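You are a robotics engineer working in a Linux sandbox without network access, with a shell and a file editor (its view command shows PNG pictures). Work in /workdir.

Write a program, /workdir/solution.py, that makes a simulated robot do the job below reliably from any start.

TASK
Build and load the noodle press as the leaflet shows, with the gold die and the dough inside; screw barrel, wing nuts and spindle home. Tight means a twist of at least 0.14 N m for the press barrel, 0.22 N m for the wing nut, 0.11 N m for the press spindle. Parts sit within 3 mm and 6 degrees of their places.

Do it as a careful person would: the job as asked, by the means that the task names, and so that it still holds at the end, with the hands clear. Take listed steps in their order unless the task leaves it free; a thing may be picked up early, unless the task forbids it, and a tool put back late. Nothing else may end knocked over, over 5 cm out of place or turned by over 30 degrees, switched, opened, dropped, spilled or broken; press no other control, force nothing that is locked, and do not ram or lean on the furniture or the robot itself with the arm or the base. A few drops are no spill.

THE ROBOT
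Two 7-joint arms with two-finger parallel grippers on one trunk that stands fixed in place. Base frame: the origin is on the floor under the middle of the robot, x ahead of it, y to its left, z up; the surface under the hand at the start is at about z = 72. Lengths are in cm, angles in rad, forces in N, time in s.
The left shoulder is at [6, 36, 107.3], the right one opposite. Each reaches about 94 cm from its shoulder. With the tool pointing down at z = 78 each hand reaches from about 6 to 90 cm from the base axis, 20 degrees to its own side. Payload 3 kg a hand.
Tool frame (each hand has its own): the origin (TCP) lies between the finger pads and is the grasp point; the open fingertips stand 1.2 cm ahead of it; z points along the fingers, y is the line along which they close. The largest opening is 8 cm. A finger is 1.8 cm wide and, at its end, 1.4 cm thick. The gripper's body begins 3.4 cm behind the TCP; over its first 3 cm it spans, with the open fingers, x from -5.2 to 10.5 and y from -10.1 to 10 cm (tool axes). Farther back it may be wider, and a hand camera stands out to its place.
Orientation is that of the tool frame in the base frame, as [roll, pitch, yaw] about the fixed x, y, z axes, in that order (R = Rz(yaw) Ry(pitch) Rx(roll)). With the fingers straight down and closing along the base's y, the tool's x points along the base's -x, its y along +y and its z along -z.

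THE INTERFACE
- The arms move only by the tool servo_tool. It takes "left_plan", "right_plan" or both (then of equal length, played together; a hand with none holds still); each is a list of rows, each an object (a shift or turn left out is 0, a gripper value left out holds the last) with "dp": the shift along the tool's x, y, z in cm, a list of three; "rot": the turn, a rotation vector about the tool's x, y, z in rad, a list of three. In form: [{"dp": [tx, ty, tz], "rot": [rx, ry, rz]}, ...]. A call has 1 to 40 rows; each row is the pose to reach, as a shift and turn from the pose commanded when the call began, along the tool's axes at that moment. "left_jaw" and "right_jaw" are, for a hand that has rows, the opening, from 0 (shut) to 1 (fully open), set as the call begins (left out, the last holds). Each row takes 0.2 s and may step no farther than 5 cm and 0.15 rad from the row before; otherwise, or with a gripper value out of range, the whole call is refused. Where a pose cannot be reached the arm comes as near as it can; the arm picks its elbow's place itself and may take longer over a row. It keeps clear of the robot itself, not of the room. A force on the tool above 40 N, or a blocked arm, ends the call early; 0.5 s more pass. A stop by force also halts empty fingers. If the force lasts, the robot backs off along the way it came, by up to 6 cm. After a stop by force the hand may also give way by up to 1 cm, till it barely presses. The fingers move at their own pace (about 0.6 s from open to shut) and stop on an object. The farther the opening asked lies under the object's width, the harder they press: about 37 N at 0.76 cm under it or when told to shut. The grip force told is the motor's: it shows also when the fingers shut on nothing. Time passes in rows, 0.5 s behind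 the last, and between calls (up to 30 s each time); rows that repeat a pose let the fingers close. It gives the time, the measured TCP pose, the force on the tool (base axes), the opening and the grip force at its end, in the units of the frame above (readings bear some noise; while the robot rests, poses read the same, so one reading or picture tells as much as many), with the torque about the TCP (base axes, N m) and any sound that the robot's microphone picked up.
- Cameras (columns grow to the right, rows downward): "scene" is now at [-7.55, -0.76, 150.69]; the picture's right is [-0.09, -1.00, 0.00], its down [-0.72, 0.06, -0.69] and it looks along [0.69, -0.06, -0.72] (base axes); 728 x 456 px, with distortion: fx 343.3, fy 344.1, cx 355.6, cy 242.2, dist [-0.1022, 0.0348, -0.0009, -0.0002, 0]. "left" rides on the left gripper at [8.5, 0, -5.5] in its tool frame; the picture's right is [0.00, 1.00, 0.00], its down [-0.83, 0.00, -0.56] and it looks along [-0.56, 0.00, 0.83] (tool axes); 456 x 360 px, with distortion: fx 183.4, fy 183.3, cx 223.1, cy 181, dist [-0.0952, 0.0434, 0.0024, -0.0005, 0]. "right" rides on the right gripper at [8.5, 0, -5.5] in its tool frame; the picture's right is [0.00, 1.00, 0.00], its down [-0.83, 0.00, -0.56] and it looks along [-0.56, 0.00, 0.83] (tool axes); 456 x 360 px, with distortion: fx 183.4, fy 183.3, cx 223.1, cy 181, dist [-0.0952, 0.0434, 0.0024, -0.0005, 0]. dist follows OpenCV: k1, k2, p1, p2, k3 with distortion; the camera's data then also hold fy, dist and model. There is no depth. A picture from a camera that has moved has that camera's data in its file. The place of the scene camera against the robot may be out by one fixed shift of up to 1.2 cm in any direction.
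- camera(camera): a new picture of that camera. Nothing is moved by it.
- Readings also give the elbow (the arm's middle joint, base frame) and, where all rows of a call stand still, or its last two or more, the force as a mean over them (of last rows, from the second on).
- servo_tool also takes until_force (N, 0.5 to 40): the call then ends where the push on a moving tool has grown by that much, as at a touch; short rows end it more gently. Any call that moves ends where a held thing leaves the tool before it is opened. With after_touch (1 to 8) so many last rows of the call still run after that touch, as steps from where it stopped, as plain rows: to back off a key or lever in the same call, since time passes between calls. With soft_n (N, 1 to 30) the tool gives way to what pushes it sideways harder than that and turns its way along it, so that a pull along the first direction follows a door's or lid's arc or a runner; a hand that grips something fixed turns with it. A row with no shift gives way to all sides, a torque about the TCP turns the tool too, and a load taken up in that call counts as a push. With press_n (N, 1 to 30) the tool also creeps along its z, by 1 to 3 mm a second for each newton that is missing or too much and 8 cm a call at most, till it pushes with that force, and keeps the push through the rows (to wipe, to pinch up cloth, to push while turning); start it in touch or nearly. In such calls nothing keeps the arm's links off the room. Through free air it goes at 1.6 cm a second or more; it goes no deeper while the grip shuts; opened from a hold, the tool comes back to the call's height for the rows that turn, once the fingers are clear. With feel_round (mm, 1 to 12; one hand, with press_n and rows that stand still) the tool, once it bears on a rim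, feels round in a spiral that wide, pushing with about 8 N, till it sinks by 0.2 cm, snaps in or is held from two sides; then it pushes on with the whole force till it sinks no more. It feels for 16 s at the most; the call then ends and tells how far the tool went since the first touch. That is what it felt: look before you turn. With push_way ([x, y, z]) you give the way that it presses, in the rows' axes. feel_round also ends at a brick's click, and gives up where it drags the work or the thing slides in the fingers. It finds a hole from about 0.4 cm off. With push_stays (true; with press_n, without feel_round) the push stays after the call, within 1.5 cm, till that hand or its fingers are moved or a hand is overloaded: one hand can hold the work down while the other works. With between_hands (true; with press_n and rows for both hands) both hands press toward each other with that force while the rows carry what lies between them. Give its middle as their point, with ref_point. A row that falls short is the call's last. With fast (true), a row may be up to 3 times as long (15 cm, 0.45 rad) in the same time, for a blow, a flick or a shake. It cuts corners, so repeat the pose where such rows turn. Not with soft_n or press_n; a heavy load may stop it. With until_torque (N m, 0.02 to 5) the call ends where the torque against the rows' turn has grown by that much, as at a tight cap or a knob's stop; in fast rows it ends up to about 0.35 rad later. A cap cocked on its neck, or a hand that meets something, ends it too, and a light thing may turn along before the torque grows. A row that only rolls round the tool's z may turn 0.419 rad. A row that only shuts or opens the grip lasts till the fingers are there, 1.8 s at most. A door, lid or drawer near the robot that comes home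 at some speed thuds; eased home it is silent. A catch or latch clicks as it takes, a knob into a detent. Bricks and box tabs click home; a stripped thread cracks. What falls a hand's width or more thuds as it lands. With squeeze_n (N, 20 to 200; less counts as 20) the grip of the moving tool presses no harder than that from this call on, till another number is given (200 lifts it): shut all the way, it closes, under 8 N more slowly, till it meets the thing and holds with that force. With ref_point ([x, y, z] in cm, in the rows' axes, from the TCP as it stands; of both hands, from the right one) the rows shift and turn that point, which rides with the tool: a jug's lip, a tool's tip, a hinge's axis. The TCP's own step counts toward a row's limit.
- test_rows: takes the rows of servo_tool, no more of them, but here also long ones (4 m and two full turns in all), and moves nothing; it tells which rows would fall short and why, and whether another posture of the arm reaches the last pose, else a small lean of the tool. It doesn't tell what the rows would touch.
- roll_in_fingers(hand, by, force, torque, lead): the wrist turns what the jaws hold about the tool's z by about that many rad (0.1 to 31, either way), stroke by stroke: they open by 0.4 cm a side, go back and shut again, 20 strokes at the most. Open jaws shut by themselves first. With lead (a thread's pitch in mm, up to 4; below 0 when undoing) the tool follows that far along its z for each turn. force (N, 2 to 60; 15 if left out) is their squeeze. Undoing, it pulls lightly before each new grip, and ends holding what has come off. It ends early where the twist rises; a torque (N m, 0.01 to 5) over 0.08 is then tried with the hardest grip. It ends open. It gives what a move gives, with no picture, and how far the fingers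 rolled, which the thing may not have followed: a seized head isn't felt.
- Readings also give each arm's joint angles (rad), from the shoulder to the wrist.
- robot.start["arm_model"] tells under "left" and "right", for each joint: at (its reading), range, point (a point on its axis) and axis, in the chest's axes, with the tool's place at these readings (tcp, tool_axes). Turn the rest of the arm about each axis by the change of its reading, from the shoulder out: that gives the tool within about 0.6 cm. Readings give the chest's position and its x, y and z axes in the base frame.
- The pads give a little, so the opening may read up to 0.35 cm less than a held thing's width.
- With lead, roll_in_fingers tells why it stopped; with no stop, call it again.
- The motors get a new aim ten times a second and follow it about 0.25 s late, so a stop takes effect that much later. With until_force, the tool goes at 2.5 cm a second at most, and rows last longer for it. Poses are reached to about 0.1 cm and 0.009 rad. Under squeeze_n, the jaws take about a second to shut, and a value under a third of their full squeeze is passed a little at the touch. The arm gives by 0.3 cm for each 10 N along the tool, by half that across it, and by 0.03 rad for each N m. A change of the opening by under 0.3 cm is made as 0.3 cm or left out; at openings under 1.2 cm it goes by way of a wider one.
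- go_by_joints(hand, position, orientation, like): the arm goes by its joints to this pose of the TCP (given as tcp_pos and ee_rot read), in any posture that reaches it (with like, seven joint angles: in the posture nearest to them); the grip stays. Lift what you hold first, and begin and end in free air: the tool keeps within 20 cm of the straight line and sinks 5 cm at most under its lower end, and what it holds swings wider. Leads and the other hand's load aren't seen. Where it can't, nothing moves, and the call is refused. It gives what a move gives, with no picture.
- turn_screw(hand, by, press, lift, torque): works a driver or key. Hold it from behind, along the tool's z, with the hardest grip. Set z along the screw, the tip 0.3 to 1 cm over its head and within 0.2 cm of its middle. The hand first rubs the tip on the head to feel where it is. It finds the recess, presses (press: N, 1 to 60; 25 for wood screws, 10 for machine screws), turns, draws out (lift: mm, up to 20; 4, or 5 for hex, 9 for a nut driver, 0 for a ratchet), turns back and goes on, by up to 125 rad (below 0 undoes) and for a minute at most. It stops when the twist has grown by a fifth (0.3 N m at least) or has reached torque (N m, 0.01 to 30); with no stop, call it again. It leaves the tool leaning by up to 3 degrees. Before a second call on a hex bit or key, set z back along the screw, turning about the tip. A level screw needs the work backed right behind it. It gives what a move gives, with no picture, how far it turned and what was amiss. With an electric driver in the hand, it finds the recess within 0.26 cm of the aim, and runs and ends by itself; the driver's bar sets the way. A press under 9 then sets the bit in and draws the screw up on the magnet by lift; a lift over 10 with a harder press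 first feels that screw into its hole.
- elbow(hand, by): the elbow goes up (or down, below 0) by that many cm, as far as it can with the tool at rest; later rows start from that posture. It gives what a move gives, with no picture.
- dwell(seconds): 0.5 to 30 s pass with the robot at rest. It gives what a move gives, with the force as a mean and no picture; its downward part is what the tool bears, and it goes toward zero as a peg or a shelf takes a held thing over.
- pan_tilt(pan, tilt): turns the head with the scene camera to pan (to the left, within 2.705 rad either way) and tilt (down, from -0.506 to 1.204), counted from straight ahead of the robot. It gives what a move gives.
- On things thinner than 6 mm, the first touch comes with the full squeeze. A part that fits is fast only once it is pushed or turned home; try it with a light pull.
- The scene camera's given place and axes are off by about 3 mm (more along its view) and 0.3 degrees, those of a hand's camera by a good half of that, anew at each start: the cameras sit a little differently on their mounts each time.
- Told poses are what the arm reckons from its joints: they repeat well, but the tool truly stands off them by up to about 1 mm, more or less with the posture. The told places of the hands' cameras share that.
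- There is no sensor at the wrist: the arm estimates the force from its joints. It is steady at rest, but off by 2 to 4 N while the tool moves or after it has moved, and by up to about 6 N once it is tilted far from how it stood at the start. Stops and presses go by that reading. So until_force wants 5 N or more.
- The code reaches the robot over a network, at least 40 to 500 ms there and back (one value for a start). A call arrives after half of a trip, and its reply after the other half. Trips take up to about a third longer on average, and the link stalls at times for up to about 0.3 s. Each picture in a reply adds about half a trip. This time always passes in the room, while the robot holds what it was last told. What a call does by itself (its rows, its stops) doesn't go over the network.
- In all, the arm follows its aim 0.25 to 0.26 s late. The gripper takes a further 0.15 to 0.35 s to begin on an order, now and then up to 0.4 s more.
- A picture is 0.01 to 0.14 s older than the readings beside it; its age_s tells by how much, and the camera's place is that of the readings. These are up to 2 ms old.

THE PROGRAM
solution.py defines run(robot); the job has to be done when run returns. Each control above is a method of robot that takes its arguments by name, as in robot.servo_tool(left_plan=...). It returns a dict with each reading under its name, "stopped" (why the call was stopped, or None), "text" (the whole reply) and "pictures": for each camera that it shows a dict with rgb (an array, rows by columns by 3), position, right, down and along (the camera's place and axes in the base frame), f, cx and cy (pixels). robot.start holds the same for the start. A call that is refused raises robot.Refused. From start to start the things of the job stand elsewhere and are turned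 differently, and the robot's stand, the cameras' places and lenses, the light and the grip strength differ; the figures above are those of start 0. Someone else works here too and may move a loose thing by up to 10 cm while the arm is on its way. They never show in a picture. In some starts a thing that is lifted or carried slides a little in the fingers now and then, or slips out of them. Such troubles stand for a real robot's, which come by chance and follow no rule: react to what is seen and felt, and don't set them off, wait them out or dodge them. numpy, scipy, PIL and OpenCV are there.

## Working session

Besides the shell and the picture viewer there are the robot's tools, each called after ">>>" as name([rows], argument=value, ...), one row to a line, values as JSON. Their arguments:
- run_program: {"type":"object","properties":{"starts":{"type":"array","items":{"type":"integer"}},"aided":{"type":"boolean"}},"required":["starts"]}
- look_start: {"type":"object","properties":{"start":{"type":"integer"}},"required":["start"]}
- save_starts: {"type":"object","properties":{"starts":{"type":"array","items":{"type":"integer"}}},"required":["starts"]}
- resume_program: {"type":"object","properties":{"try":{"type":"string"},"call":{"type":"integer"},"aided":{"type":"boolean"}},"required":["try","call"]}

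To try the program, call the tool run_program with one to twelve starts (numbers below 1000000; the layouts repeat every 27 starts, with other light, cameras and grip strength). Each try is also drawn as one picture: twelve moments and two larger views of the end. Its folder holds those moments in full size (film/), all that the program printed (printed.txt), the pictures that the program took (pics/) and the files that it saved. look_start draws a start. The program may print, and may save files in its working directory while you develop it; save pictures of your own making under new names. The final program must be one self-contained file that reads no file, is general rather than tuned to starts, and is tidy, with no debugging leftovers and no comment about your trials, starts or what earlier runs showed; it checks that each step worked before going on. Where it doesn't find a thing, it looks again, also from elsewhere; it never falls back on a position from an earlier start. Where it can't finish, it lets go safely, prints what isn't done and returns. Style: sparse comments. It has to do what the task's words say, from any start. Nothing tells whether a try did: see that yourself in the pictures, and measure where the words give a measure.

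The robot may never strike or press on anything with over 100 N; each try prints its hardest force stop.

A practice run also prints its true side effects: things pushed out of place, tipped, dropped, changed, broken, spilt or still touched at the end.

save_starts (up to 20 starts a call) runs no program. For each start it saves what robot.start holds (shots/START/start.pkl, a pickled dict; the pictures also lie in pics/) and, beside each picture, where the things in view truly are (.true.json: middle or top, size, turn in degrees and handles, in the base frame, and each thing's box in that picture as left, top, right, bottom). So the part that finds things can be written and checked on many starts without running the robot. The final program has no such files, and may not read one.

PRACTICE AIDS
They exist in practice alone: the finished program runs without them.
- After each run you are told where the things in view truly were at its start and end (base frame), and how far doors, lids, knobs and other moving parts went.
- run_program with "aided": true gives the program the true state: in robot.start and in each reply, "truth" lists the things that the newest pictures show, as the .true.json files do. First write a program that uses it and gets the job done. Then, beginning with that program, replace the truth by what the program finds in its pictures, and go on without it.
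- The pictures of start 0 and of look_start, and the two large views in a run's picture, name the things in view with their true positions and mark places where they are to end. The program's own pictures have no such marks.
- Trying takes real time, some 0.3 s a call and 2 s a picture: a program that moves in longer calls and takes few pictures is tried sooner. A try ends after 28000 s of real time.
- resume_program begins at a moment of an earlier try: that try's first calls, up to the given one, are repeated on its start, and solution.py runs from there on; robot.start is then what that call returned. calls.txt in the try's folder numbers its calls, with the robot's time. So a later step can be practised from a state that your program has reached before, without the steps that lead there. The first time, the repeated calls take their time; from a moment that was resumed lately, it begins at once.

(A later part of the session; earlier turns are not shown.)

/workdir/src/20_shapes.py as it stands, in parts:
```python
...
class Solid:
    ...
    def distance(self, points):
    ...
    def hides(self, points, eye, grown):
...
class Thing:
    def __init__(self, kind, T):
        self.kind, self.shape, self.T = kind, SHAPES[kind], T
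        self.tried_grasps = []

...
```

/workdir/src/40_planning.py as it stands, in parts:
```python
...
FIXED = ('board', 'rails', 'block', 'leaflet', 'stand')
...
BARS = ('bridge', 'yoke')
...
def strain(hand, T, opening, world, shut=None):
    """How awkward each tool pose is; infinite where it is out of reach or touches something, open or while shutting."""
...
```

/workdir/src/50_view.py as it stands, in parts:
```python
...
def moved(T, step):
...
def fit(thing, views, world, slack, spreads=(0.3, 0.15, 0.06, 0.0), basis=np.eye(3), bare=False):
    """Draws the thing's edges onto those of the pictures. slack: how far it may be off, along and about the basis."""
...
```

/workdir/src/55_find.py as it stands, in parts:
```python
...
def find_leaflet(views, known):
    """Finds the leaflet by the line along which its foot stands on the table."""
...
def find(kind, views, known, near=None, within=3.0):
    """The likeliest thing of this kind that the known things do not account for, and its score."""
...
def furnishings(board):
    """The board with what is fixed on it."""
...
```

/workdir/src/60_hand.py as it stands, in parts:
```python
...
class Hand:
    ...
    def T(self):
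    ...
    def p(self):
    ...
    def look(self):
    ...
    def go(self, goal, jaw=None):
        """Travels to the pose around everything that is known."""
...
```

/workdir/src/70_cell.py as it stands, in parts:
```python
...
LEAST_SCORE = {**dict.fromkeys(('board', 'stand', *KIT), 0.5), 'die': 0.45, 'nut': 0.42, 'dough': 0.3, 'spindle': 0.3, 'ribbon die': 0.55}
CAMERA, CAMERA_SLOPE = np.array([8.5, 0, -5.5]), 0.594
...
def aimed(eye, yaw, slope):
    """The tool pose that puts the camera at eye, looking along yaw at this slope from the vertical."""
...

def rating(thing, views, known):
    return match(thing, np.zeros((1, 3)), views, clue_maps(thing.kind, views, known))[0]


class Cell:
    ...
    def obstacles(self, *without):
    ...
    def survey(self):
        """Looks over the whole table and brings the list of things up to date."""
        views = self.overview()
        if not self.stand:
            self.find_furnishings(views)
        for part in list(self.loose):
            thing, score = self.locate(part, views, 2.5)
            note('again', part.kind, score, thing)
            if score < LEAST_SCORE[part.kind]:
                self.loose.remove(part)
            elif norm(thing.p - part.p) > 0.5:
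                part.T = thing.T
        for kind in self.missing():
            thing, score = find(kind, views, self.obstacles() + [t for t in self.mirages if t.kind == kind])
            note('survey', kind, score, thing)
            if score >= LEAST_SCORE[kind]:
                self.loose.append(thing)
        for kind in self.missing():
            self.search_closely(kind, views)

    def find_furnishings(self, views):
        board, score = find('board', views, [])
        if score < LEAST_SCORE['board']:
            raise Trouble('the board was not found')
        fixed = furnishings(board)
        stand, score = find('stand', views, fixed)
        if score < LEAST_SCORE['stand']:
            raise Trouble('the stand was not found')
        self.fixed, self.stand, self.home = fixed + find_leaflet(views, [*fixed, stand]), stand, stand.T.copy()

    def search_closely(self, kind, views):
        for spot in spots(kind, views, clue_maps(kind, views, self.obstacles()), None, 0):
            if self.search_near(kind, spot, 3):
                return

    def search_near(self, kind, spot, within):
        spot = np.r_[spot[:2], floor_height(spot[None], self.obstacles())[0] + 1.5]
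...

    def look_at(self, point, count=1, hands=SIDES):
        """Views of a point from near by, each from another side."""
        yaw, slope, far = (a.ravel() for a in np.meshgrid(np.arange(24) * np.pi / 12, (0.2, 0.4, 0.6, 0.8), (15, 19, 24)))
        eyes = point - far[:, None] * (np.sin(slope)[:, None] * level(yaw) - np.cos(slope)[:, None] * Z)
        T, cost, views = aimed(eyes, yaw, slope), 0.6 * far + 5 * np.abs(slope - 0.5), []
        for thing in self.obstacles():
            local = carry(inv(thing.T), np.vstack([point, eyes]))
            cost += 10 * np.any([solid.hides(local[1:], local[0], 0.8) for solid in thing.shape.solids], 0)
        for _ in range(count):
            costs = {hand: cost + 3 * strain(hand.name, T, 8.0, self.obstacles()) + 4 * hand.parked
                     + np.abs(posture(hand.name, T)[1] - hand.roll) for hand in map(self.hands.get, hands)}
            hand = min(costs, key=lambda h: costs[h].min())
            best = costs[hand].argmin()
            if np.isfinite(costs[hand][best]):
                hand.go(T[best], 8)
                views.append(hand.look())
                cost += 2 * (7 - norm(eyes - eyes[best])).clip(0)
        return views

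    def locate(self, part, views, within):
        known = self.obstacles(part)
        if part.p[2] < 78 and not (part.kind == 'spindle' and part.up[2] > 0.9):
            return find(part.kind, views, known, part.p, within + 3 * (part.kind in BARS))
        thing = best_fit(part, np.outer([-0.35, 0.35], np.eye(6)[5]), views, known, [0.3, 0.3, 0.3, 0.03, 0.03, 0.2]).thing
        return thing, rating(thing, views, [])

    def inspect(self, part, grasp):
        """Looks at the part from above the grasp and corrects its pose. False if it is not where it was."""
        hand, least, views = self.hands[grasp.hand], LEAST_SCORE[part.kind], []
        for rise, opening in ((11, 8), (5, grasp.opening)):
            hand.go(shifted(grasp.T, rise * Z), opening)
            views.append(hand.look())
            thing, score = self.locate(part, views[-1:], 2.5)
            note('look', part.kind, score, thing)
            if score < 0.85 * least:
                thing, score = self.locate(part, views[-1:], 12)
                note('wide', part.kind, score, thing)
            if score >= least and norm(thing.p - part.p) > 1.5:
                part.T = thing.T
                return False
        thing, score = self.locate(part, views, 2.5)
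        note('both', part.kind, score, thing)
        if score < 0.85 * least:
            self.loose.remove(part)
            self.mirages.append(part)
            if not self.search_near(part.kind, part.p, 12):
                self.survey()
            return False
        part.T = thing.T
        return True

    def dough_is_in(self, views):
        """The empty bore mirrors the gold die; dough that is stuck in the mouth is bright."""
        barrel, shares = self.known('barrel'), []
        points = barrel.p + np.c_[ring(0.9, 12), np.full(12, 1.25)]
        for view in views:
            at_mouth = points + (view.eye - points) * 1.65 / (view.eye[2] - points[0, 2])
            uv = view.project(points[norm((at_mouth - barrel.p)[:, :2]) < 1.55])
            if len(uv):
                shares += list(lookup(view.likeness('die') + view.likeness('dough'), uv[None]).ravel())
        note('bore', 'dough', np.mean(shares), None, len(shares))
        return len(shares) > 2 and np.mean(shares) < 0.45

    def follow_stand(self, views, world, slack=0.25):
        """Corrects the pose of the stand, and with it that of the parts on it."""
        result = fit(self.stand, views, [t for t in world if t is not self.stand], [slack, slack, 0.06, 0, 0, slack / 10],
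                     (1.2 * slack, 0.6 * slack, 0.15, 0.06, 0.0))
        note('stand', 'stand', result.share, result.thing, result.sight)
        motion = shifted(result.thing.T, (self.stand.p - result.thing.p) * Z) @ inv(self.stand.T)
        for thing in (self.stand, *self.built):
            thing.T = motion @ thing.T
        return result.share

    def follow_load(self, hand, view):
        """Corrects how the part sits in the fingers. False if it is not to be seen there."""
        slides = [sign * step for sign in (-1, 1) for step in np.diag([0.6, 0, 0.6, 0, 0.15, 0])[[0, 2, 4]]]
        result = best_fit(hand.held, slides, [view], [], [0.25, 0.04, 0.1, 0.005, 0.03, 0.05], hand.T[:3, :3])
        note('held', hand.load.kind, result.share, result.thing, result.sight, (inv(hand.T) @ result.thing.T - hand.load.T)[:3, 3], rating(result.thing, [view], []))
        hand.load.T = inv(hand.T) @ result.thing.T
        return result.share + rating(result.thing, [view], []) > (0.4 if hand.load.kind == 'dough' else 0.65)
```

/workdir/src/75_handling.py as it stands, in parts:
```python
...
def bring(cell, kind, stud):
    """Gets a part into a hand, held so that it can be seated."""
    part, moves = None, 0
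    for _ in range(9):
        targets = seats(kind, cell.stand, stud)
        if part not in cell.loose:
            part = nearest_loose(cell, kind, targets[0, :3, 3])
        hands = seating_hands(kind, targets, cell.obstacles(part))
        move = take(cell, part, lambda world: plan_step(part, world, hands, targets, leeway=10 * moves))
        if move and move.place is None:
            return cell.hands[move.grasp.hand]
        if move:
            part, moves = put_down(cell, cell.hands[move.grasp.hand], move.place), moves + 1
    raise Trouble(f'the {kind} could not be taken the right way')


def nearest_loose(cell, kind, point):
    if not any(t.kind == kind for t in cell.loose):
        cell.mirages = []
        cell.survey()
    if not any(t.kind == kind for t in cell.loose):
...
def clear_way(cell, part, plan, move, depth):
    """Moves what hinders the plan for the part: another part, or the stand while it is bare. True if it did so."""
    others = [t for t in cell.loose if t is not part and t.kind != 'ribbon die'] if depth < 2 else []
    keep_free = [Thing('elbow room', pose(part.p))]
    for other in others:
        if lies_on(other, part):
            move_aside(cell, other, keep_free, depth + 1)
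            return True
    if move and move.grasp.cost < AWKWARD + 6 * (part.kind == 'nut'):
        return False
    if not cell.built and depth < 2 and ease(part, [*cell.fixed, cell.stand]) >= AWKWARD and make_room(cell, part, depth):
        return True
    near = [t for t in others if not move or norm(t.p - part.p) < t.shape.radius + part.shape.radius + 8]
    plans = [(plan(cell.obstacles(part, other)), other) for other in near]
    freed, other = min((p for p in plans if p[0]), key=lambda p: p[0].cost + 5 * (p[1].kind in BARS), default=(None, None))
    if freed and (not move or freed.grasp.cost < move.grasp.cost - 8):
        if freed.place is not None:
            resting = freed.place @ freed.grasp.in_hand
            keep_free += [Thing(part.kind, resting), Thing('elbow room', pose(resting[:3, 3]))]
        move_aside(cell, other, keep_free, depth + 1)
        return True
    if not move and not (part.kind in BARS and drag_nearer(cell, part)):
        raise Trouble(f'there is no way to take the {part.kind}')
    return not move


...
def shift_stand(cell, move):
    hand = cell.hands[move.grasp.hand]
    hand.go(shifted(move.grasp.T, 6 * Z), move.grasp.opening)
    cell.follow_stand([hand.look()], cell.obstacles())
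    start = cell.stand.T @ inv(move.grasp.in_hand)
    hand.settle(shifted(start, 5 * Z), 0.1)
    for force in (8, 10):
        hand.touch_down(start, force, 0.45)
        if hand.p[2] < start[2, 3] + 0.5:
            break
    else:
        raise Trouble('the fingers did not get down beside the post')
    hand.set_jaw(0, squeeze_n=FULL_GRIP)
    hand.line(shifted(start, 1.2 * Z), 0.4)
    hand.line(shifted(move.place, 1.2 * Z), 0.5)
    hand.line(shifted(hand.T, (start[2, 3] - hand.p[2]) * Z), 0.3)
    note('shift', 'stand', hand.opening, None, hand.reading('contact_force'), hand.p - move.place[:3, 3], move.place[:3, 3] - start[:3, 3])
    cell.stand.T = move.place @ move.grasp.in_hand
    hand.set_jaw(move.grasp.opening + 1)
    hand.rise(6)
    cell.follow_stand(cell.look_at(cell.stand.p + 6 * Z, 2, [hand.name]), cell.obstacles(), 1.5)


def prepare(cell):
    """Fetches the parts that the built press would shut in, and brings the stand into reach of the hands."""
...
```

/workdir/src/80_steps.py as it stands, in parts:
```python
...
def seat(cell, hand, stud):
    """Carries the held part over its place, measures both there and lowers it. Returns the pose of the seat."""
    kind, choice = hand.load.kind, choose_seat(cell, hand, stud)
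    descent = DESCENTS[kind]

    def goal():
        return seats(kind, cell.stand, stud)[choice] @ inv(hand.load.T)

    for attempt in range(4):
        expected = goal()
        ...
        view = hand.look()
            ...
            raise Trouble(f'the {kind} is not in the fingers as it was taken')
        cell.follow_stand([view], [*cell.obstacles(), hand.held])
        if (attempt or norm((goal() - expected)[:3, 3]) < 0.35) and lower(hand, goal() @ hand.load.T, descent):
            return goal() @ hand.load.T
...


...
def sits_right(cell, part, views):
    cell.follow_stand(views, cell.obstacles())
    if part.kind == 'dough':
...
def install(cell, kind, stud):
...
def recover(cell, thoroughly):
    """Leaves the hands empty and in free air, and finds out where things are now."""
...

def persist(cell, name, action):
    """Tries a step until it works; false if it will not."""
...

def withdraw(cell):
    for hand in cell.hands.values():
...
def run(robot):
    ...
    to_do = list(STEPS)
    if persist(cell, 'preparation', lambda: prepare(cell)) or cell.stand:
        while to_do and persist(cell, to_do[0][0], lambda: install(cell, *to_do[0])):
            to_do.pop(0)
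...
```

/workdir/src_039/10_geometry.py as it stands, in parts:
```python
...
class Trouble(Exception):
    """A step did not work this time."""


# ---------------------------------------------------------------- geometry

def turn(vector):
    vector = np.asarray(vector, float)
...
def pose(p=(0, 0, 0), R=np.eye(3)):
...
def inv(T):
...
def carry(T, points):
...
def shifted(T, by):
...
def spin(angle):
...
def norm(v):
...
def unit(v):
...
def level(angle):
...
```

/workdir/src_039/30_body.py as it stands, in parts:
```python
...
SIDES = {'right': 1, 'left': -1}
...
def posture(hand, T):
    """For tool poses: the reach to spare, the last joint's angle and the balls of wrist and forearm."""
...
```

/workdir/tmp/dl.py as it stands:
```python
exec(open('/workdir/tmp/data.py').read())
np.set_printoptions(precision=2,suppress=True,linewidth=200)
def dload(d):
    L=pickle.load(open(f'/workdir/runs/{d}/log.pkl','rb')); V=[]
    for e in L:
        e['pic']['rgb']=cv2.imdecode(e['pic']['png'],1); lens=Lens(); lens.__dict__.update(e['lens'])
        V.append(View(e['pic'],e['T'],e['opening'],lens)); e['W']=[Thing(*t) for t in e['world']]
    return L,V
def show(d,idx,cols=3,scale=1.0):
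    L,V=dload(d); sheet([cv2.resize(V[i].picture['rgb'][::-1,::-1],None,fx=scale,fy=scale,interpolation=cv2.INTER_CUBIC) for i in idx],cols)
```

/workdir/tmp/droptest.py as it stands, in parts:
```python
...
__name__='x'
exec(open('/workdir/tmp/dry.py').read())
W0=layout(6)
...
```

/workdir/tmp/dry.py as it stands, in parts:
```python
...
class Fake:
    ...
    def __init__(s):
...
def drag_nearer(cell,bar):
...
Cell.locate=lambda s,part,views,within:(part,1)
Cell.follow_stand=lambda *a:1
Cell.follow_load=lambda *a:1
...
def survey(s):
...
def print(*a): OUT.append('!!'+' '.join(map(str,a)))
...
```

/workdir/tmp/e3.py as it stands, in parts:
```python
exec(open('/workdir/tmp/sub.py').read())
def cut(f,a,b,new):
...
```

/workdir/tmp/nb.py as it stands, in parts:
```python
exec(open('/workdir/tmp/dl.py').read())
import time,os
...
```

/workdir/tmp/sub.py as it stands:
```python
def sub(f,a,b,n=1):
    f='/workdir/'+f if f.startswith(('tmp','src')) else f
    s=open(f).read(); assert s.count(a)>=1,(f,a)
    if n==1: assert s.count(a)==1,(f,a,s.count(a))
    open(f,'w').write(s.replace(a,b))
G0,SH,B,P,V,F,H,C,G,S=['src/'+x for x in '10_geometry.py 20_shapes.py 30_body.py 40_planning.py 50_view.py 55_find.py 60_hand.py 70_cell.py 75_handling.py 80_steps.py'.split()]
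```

```bash
cd /workdir && cat > tmp/e4.py <<'EOF'
exec(open('/workdir/tmp/sub.py').read())
def cut(f,a,b,new):
    s=open(f).read(); i=s.index(a); j=s.index(b,i) if b else len(s); open(f,'w').write(s[:i]+new+s[j:])
cut(C,'    def follow_stand','    def follow_load','''    def follow_stand(self, views, held=(), slack=0.25):
        """Corrects the pose of the stand, and with it that of the parts on it. False if it is not to be seen."""
        stand = self.stand

        def refit(T, slack):
            world = [*self.fixed, *self.loose, *held, *(Thing(t.kind, T @ inv(stand.T) @ t.T) for t in self.built)]
            return fit(Thing('stand', T), views, world, [slack, slack, 0.06, 0, 0, slack / 10], (1.2 * slack, 0.6 * slack, 0.15, 0.06, 0.0))

        result = refit(stand.T, slack)
        enough = 0.6 * result.sight
        for reach in (1.2, 2.4):
            if result.share < 0.5 and result.sight > 60:
                steps = itertools.product((-reach, 0, reach), (-reach, 0, reach), [0], [0], [0], (-0.1, 0, 0.1))
                starts = [moved(result.thing.T, np.array(step)) for step in steps]
                found = find('stand', views, self.fixed, stand.p, 12)[0] if reach > 2 else None
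                starts += [found.T @ spin(np.pi * (found.T[:3, 0] @ stand.T[:3, 0] < 0))] if found else []
                result = max([result] + [refit(T, 0.6) for T in starts], key=lambda f: f.share * min(f.sight, enough))
        note('stand', 'stand', result.share, result.thing, result.sight)
        if result.share < 0.42 and result.sight > 60:
            return False
        motion = shifted(result.thing.T, (stand.p - result.thing.p) * Z) @ inv(stand.T)
        for thing in (stand, *self.built):
            thing.T = motion @ thing.T
        return True

''')
sub(G,"cell.follow_stand([hand.look()], cell.obstacles())","cell.follow_stand([hand.look()])")
sub(G,"cell.follow_stand(cell.look_at(cell.stand.p + 6 * Z, 2, [hand.name]), cell.obstacles(), 1.5)","cell.follow_stand(cell.look_at(cell.stand.p + 6 * Z, 2, [hand.name]), slack=1.5)")
sub(S,"cell.follow_stand(views, cell.obstacles())","cell.follow_stand(views)")
sub(S,"        cell.follow_stand([view], [*cell.obstacles(), hand.held])\n","""        if not cell.follow_stand([view], [hand.held]):
            raise Lost('the stand is not where it was')
""")
sub(G0,'''    """A step did not work this time."""
''','''    """A step did not work this time."""


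class Lost(Trouble):
    """Things are not where they were thought to be."""
''')
EOF
python3 tmp/e4.py; cat > tmp/standtest.py <<'EOF'
exec(open('/workdir/tmp/dl.py').read())
import time
R=[None]
def note(tag,kind,v,thing,*m): R[0]=(v,m[0])
rng=np.random.default_rng(int(sys.argv[1]))
for d in sys.argv[2:]:
    L,V=dload(d); out=[]
    idx=[[i] for i,e in enumerate(L) if any(n[0]=='stand' for n in e['notes'])][::2]
    idx+=[list(range(i-7,i+1)) for i,e in enumerate(L) if any(n[0] in('again',) for n in e['notes'])][:1]
    for I in idx:
        e=L[I[-1]]; good=[n[2] for n in e['notes'] if n[0]=='stand']; W=e['W']; st=[t for t in W if t.kind=='stand'][0]
        good=good[-1] if good else st.T.copy(); s='%s%s:'%(e['load'][0][:3] if e['load'] else '-',len(I))
        for size in (0,1.5,7):
            c=Cell.__new__(Cell); a=rng.uniform(0,6.3); M=moved(good,np.r_[size*np.cos(a),size*np.sin(a),0,0,0,rng.uniform(-.12,.12)*(size>0)])@inv(st.T)
            c.fixed=[t for t in W if t.kind in FIXED[:4]]; c.stand=Thing('stand',M@st.T); k=W.index(st)
            b=[t for t in W[k+1:] if norm((t.p-st.p)[:2])<7.5 and t.p[2]>75]; c.built=[Thing(t.kind,M@t.T) for t in b]; c.loose=[t for t in W[k+1:] if t not in b]
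            held=[Thing(e['load'][0],e['T']@e['load'][1])] if e['load'] else []
            t0=time.time(); ok=c.follow_stand([V[i] for i in I],held); err=norm((c.stand.p-good[:3,3])[:2])
            s+=' %s%.2f/%d'%('F' if not ok else '' if err<.25 else 'BAD%.1f@'%err,*R[0])
        out.append(s+' %.0fs'%(time.time()-t0))
    print(d,' | '.join(out),flush=True)
EOF
export OMP_NUM_THREADS=1 OPENBLAS_NUM_THREADS=1; (timeout 550 python3 tmp/standtest.py 1 039_start25 039_start4 > tmp/f1.txt 2>&1 & timeout 550 python3 tmp/standtest.py 2 039_start17 039_start21 > tmp/f2.txt 2>&1; wait); cat tmp/f1.txt tmp/f2.txt
```

```text
039_start25 cup1: 0.57/270 0.57/270 0.57/271 2s | bri1: 0.00/0 BAD1.5@0.05/10 BAD7.0@0.00/0 0s | die1: 0.70/123 0.62/140 0.70/123 2s | -1: 0.63/181 0.64/163 0.63/181 2s | -1: BAD0.3@0.63/206 BAD0.3@0.63/201 BAD0.3@0.62/207 2s | dou1: 0.69/177 0.70/167 0.68/176 2s | pis1: 0.64/244 0.64/229 0.64/245 2s | yok1: 0.88/86 0.87/86 BAD1.7@0.53/83 2s | nut1: 0.79/50 BAD1.3@0.77/83 BAD3.0@0.79/43 2s | -1: 0.74/135 0.76/124 0.74/135 2s | -8: 0.53/979 0.53/961 0.53/1000 15s
039_start4 -1: 0.68/213 0.68/213 0.67/215 3s | -1: 0.68/209 0.69/208 0.68/208 2s | -1: 0.67/238 0.67/238 0.67/238 2s | cup1: BAD0.6@0.64/200 BAD0.6@0.64/200 BAD0.6@0.64/200 2s | -1: 0.70/277 0.71/272 0.69/279 1s | -1: 0.69/171 0.69/172 BAD7.2@0.08/55 0s | -1: 0.68/215 0.69/201 0.68/215 2s | -1: 0.71/194 0.71/185 0.71/194 2s | -1: 0.71/165 0.71/172 F0.35/148 2s | -1: 0.66/232 0.66/216 0.66/232 2s | -1: 0.82/118 BAD0.6@0.64/117 0.81/118 2s | -1: 0.81/133 BAD2.2@0.51/140 0.80/133 2s | -1: 0.71/59 BAD3.5@0.63/97 BAD7.3@0.62/72 0s | -1: 0.84/91 BAD0.7@0.60/94 0.85/87 1s
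039_start17 -1: 0.70/220 0.71/220 0.69/222 2s | cup1: 0.72/204 0.72/204 F0.29/208 2s | bri1: 0.00/0 BAD1.1@0.34/36 BAD7.0@0.14/57 0s | die1: 0.71/128 BAD1.3@0.65/87 0.72/128 2s | bar1: 0.62/170 0.62/162 0.61/171 2s | dou1: 0.60/143 0.62/157 0.59/143 2s | pis1: 0.64/236 0.64/225 0.64/235 2s | -1: 0.62/235 0.61/220 0.62/235 2s | -1: 0.81/118 BAD1.4@0.60/105 0.79/118 2s | -1: 0.79/145 0.80/126 0.79/145 2s | -1: 0.75/135 0.76/117 0.72/134 2s | -1: 0.73/109 0.77/78 0.72/109 2s | -8: 0.57/1203 0.56/1142 0.57/1201 13s
039_start21 -1: 0.67/251 0.67/252 0.67/251 2s | -1: 0.71/282 0.71/283 0.71/282 2s | -1: BAD1.0@0.69/251 BAD1.0@0.70/251 BAD1.0@0.70/252 2s | -1: 0.72/339 0.72/339 0.72/339 2s | -1: 0.79/320 0.80/309 0.78/317 2s | -1: 0.74/169 0.74/170 F0.30/227 2s | -1: 0.67/201 0.66/210 0.66/203 2s | -1: 0.66/217 0.67/208 0.66/217 2s | -1: 0.69/153 0.69/149 0.70/153 2s | pis1: 0.71/238 0.71/230 0.71/233 2s | -1: 0.66/234 0.66/229 0.66/234 3s | yok1: 0.97/16 BAD1.6@0.07/14 F0.27/94 2s | nut1: 0.81/161 0.79/166 0.81/161 3s | nut1: 0.76/148 0.78/123 BAD8.3@0.51/70 1s | spi1: 0.79/118 0.78/114 0.78/118 2s
```

```bash
cd /workdir && cat > tmp/e5.py <<'EOF'
exec(open('/workdir/tmp/sub.py').read())
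def cut(f,a,b,new):
    s=open(f).read(); i=s.index(a); j=s.index(b,i) if b else len(s); open(f,'w').write(s[:i]+new+s[j:])
sub(C,'''        if not self.stand:
            self.find_furnishings(views)
''','''        self.find_furnishings(views)
''')
cut(C,'    def find_furnishings','    def search_closely','''    def find_furnishings(self, views):
        board, score = find('board', views, [])
        note('board', 'board', score, board)
        if score >= LEAST_SCORE['board'] and not (self.fixed and gone_by(furnishings(board)[0], self.fixed[0].T) < 1):
            self.fixed[:3] = furnishings(board)
        if not self.fixed:
            raise Trouble('the board was not found')
        if self.stand:
            return self.follow_stand(views, slack=0.5, least_change=0.6)
        stand, score = find('stand', views, self.fixed)
        if score < LEAST_SCORE['stand']:
            raise Trouble('the stand was not found')
        self.fixed += find_leaflet(views, [*self.fixed, stand])
        self.stand, self.home = stand, stand.T.copy()

''')
sub(C,"def follow_stand(self, views, held=(), slack=0.25):","def follow_stand(self, views, held=(), slack=0.25, least_change=0):")
sub(C,"""        for thing in (stand, *self.built):
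""","""        for thing in (stand, *self.built) if gone_by(result.thing, stand.T) > least_change else ():
""")
sub(C,'''def rating(thing''','''def gone_by(thing, T):
    """How far the thing's corners are at most from where they would be at T."""
    return norm(carry(thing.T, thing.shape.corners) - carry(T, thing.shape.corners)).max()


def rating(thing''')
cut(C,'    def look_at(','    def locate','''    def look_at(self, point, count=1, hands=SIDES, earlier=()):
        """Views of a point from near by, each from another side."""
        yaw, slope, far = (a.ravel() for a in np.meshgrid(np.arange(24) * np.pi / 12, (0.2, 0.4, 0.6, 0.8), (15, 19, 24)))
        eyes = point - far[:, None] * (np.sin(slope)[:, None] * level(yaw) - np.cos(slope)[:, None] * Z)
        T, cost, views = aimed(eyes, yaw, slope), 0.6 * far + 5 * np.abs(slope - 0.5), []
        for thing in self.obstacles():
            local = carry(inv(thing.T), np.vstack([point, eyes]))
            cost += 10 * np.any([solid.hides(local[1:], local[0], 0.8) for solid in thing.shape.solids if solid.distance(local[:1]) > 0.8], 0)
        for _ in range(count):
            stale = sum(2 * (7 - norm(eyes - view.eye)).clip(0) for view in (*earlier, *views))
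            costs = {hand: cost + stale + 3 * strain(hand.name, T, 8.0, self.obstacles()) + 4 * hand.parked
                     + np.abs(posture(hand.name, T)[1] - hand.roll) for hand in map(self.hands.get, hands)}
            hand = min(costs, key=lambda h: costs[h].min())
            if np.isfinite(costs[hand].min()):
                hand.go(T[costs[hand].argmin()], 8)
                views.append(hand.look())
        return views

''')
cut(C,'    def inspect(','    def dough_is_in','''    def inspect(self, part, grasp):
        """Looks at the part on the way down to the grasp and corrects its pose. False if it is not where it was."""
        hand, least, views = self.hands[grasp.hand], LEAST_SCORE[part.kind], []
        for rise, opening in ((11, 8), (5, grasp.opening)):
            T = shifted(grasp.T, rise * Z)
            if unit(carry(T, CAMERA[None])[0] - part.p)[2] > 0.6 and np.isfinite(strain(hand.name, T[None], opening, self.obstacles(part))):
                hand.go(T, opening)
                views.append(hand.look())
            else:
                views += self.look_at(part.p, 1, [hand.name], views)
            if len(views) == 1:
                thing, score = self.locate(part, views, 2.5)
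                note('look', part.kind, score, thing)
                if score < 0.85 * least:
                    thing, score = self.locate(part, views, 12)
                    note('wide', part.kind, score, thing)
                if score >= least and norm(thing.p - part.p) > 1.5:
                    part.T = thing.T
                    return False
        return self.confirm(part, views, [hand.name])

    def confirm(self, part, views=(), hands=SIDES):
        """Corrects the part's pose from near views, with new ones in doubt. False if it is not where it was."""
        least = LEAST_SCORE[part.kind]
        thing, score = self.locate(part, views, 2.5) if views else (None, 0)
        note('both', part.kind, score, thing, *([rating(thing, [v], self.obstacles(part)) for v in views] if thing else []))
        if score < least + 0.05 or rating(thing, views[-1:], self.obstacles(part)) < 0.4 * least:
            thing, score = self.locate(part, [*views[-1:], *self.look_at(part.p, 2, hands, views)], 2.5)
            note('doubt', part.kind, score, thing)
        if score < 0.85 * least:
            self.loose.remove(part)
            self.mirages.append(part)
            if not self.search_near(part.kind, part.p, 12):
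                self.survey()
            return False
        part.T = thing.T
        return True

''')
sub(G,'''    if not move and not (part.kind in BARS and drag_nearer(cell, part)):
        raise Trouble(f'there is no way to take the {part.kind}')
    return not move
''','''    if move:
        return False
    part.confirmed = not part.confirmed
    if part.confirmed:
        cell.confirm(part)
    elif not (part.kind in BARS and drag_nearer(cell, part)):
        raise Trouble(f'there is no way to take the {part.kind}')
    return True
''')
sub(SH,"        self.tried_grasps = []","        self.tried_grasps, self.confirmed = [], False")
cut(S,'def persist','def withdraw','''def persist(cell, name, action, attempts):
    """Tries a step until it works; false if it will not."""
    lost = False
    for attempt in range(attempts):
        try:
            if attempt:
                recover(cell, lost or attempt % 4 == 3)
            action()
            return True
        except (Trouble, cell.robot.Refused) as trouble:
            print(f'{name}: {trouble}')
            lost = isinstance(trouble, Lost)
    return False


''')
sub(S,"lambda: prepare(cell))","lambda: prepare(cell), 8)")
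sub(S,"lambda: install(cell, *to_do[0]))","lambda: install(cell, *to_do[0]), 13)")
sub('tmp/dry.py',"Cell.follow_stand=lambda *a:1","Cell.follow_stand=lambda *a,**k:1\nrating=lambda *a:1\nclass FV:\n    def __init__(s,h): s.eye=carry(h.T,CAMERA[None])[0]\nHand.look=lambda s:FV(s)")
EOF
python3 tmp/e5.py; export OMP_NUM_THREADS=1 OPENBLAS_NUM_THREADS=1; (python3 tmp/droptest.py nut yoke piston spindle > tmp/f1.txt 2>&1 & python3 tmp/droptest.py cup bridge die barrel dough > tmp/f2.txt 2>&1; wait); cat tmp/f1.txt tmp/f2.txt | cut -c1-900;  grep -h -B3 -A3 "no way" runs/039_start10/log.txt | head -20 | cut -c1-150
```

```text
/workdir/tmp/droptest.py:27: RuntimeWarning: invalid value encountered in arccos
  out.append((m.cost if m else -1,'(%.0f,%.0f)t%.0f'%(d[0],d[1],np.degrees(np.arccos(t.up[2])))))
piston 11s none: 27 ['(-10,1)t109', '(-11,-0)t109', '(-4,8)t180', '(-5,-8)t180', '(1,-12)t180', '(1,-9)t180', '(10,-7)t0', '(10,12)t180', '(11,7)t180', '(12,6)t109', '(13,-11)t180', '(13,1)t109', '(14,-8)t0', '(14,8)t109', '(2,-5)t180', '(3,-4)t180', '(4,11)t180', '(5,-4)t0', '(5,6)t109', '(5,9)t0', '(6,9)t180', '(7,-10)t109', '(7,1)t0', '(8,-15)t180', '(9,-10)t109', '(9,4)t0', '(9,8)t109'] hard: []
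yoke 10s none: 24 ['(-0,-12)t90', '(-10,-14)t90', '(-10,10)t90', '(-3,-3)t90', '(-4,9)t90', '(-5,-11)t90', '(-7,4)t90', '(-9,-11)t90', '(-9,3)t90', '(1,-9)t90', '(13,-5)t0', '(13,1)t90', '(14,-3)t90', '(3,14)t90', '(5,-12)t90', '(5,-15)t90', '(5,-8)t90', '(7,-7)t90', '(7,1)t0', '(8,-15)t90', '(9,-1)t0', '(9,-10)t90', '(9,4)t0', '(9,5)t90'] hard: []
nut 35s none: 25 ['(-3,-3)t180', '(-4,-16)t180', '(-4,8)t123', '(-9,10)t180', '(-9,5)tnan', '(1,-9)t123', '(1,13)t180', '(10,-7)t90', '(12,6)t0', '(13,-11)t123', '(13,1)t0', '(14,-8)t90', '(14,8)t180', '(2,-5)t123', '(2,9)t90', '(5,-4)t90', '(5,6)t180', '(5,9)t90', '(6,9)t123', '(7,-10)t180', '(7,1)t90', '(8,6)t180', '(9,-10)t180', '(9,4)t90', '(9,8)t180'] hard: ['(10,12)t123:41', '(-6,-7)t90:42']
spindle 9s none: 35 ['(-1,-16)t180', '(-10,-14)t180', '(-10,-4)t180', '(-10,1)t180', '(-11,-0)t180', '(-4,-13)t180', '(-4,-16)t180', '(-4,8)t180', '(-4,9)t180', '(-9,-11)t180', '(-9,10)t180', '(-9,3)tnan', '(-9,4)t180', '(-9,5)tnan', '(0,15)t180', '(1,13)t180', '(10,-7)t90', '(11,7)t180', '(13,-11)t90', '(13,1)t180', '(13,1)tnan', '(13,8)t90', '(14,-8)t90', '(14,8)t180', '(5,-12)t180', '(5,-4)t90', '(5,6)t180', '(6,6)t90', '(6,9)t180', '(7,-10)t180', '(7,-7)t180', '(8,-15)t180', '(9,-10)t180', '(9,5)t180', '(9,8)t180'] hard: []
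/workdir/tmp/droptest.py:27: RuntimeWarning: invalid value encountered in arccos
  out.append((m.cost if m else -1,'(%.0f,%.0f)t%.0f'%(d[0],d[1],np.degrees(np.arccos(t.up[2])))))
cup 5s none: 21 ['(-2,-2)t180', '(-3,-2)t180', '(-4,8)t180', '(-4,9)t180', '(-5,-8)t180', '(10,-7)t0', '(10,12)t180', '(11,7)t180', '(12,6)t86', '(13,1)t86', '(14,-8)t0', '(14,8)t86', '(3,-4)t180', '(5,-4)t0', '(5,10)t86', '(5,6)t86', '(8,-15)t180', '(8,6)t86', '(9,-10)t86', '(9,4)t0', '(9,8)t86'] hard: []
bridge 4s none: 28 ['(-1,-15)t180', '(-1,-16)t180', '(-10,-11)t180', '(-10,-13)t180', '(-10,-14)t180', '(-10,-15)t180', '(-10,1)t180', '(-11,-0)t180', '(-4,-16)t180', '(-4,-9)t180', '(-5,9)t180', '(-5,9)t180', '(-7,-14)t180', '(10,-11)t0', '(10,-16)t180', '(10,-7)t0', '(10,7)tnan', '(13,10)tnan', '(4,4)t0', '(5,-6)t180', '(5,-8)t180', '(5,10)t180', '(5,6)t180', '(6,-14)t180', '(9,-10)t180', '(9,-14)t180', '(9,-15)t180', '(9,-3)tnan'] hard: []
die 14s none: 16 ['(-3,-3)t0', '(-3,-6)tnan', '(10,-3)t0', '(10,-4)t0', '(13,-3)t0', '(13,-6)t0', '(13,7)t0', '(13,9)t0', '(14,-8)t0', '(4,-8)t0', '(5,6)t0', '(7,11)t0', '(7,5)t0', '(8,1)t0', '(8,3)t0', '(8,4)t0'] hard: []
barrel 8s none: 29 ['(-1,-13)t180', '(-1,-16)t97', '(-10,-12)t180', '(-10,1)t97', '(-10,10)t180', '(-10,10)t180', '(-11,-0)t97', '(-11,-13)t180', '(-4,-13)t180', '(-4,-16)t97', '(1,-12)t180', '(1,12)t180', '(10,12)t180', '(11,7)t180', '(12,6)t97', '(13,-11)t180', '(13,1)tnan', '(13,8)tnan', '(14,8)t97', '(5,-4)t0', '(5,10)t97', '(5,3)t0', '(5,6)t97', '(7,-10)t97', '(8,-15)t180', '(9,-10)t97', '(9,4)t0', '(9,5)t180', '(9,8)t97'] hard: []
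dough 9s none: 22 ['(-1,-16)t90', '(-10,1)t90', '(-11,-0)t90', '(-3,-3)t90', '(-4,-16)t90', '(-4,8)t90', '(1,-9)t90', '(10,-7)t0', '(12,6)t90', '(13,1)t90', '(14,-8)t0', '(14,8)t90', '(2,-5)t0', '(5,-4)t0', '(5,6)t90', '(6,9)t90', '(7,-10)t90', '(7,1)t0', '(8,6)t90', '(9,-10)t90', '(9,4)t0', '(9,8)t90'] hard: []
  20 #18 v7 survey dough 0.94 [ 60.49 -10.1   74.2 ] t0 ERR [-0.11 -0.1   0.  ] t0
  20 #18 v7 survey nut 0.79 [64.34  5.59 73.34] t89 ERR [-0.06 -0.11 -0.06] t90 y82
  20 #18 v7 survey nut 0.53 [ 87.74 -16.25  73.31] t126 ERR [ 23.34 -21.95  -0.09] t90 y82
!! preparation: there is no way to take the nut
!! preparation: there is no way to take the nut
!! preparation: there is no way to take the nut
 134 #38 v15 again bridge 1.00 [81.98 18.48 74.39] t0 y-90.0 ERR [-0.02 -0.02 -0.21] t0 y-90
 134 #38 v15 again yoke 0.94 [69.02 16.62 74.15] t0 y-34.9 ERR [-0.08  0.02 -0.15] t1 y-35
 134 #38 v15 again cup 1.06 [ 60.7  -28.88  74.4 ] t0 ERR [-0.1  -0.08  0.  ] t0
--
 134 #38 v15 again dough 0.90 [ 60.49 -10.1   74.2 ] t0 ERR [-0.11 -0.1   0.  ] t0
 134 #38 v15 again nut 0.80 [64.35  5.6  73.33] t88 ERR [-0.05 -0.1  -0.07] t90 y82
 134 #38 v15 again nut 0.54 [ 87.84 -16.29  73.3 ] t123 ERR [ 23.44 -21.99  -0.1 ] t90 y82
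!! preparation: there is no way to take the nut
!! preparation: there is no way to take the nut
 217 #57 v23 again bridge 1.01 [81.97 18.48 74.4 ] t0 y-90.0 ERR [-0.03 -0.02 -0.2 ] t0 y-90
 217 #57 v23 again yoke 0.93 [69.02 16.61 74.14] t0 y-35.0 ERR [-0.08  0.01 -0.16] t1 y-35
 217 #57 v23 again cup 1.07 [ 60.72 -28.89  74.4 ] t0 ERR [-0.08 -0.09  0.  ] t0
--
 217 #57 v23 again dough 0.96 [ 60.5  -10.11  74.2 ] t0 ERR [-0.1  -0.11  0.  ] t0
```

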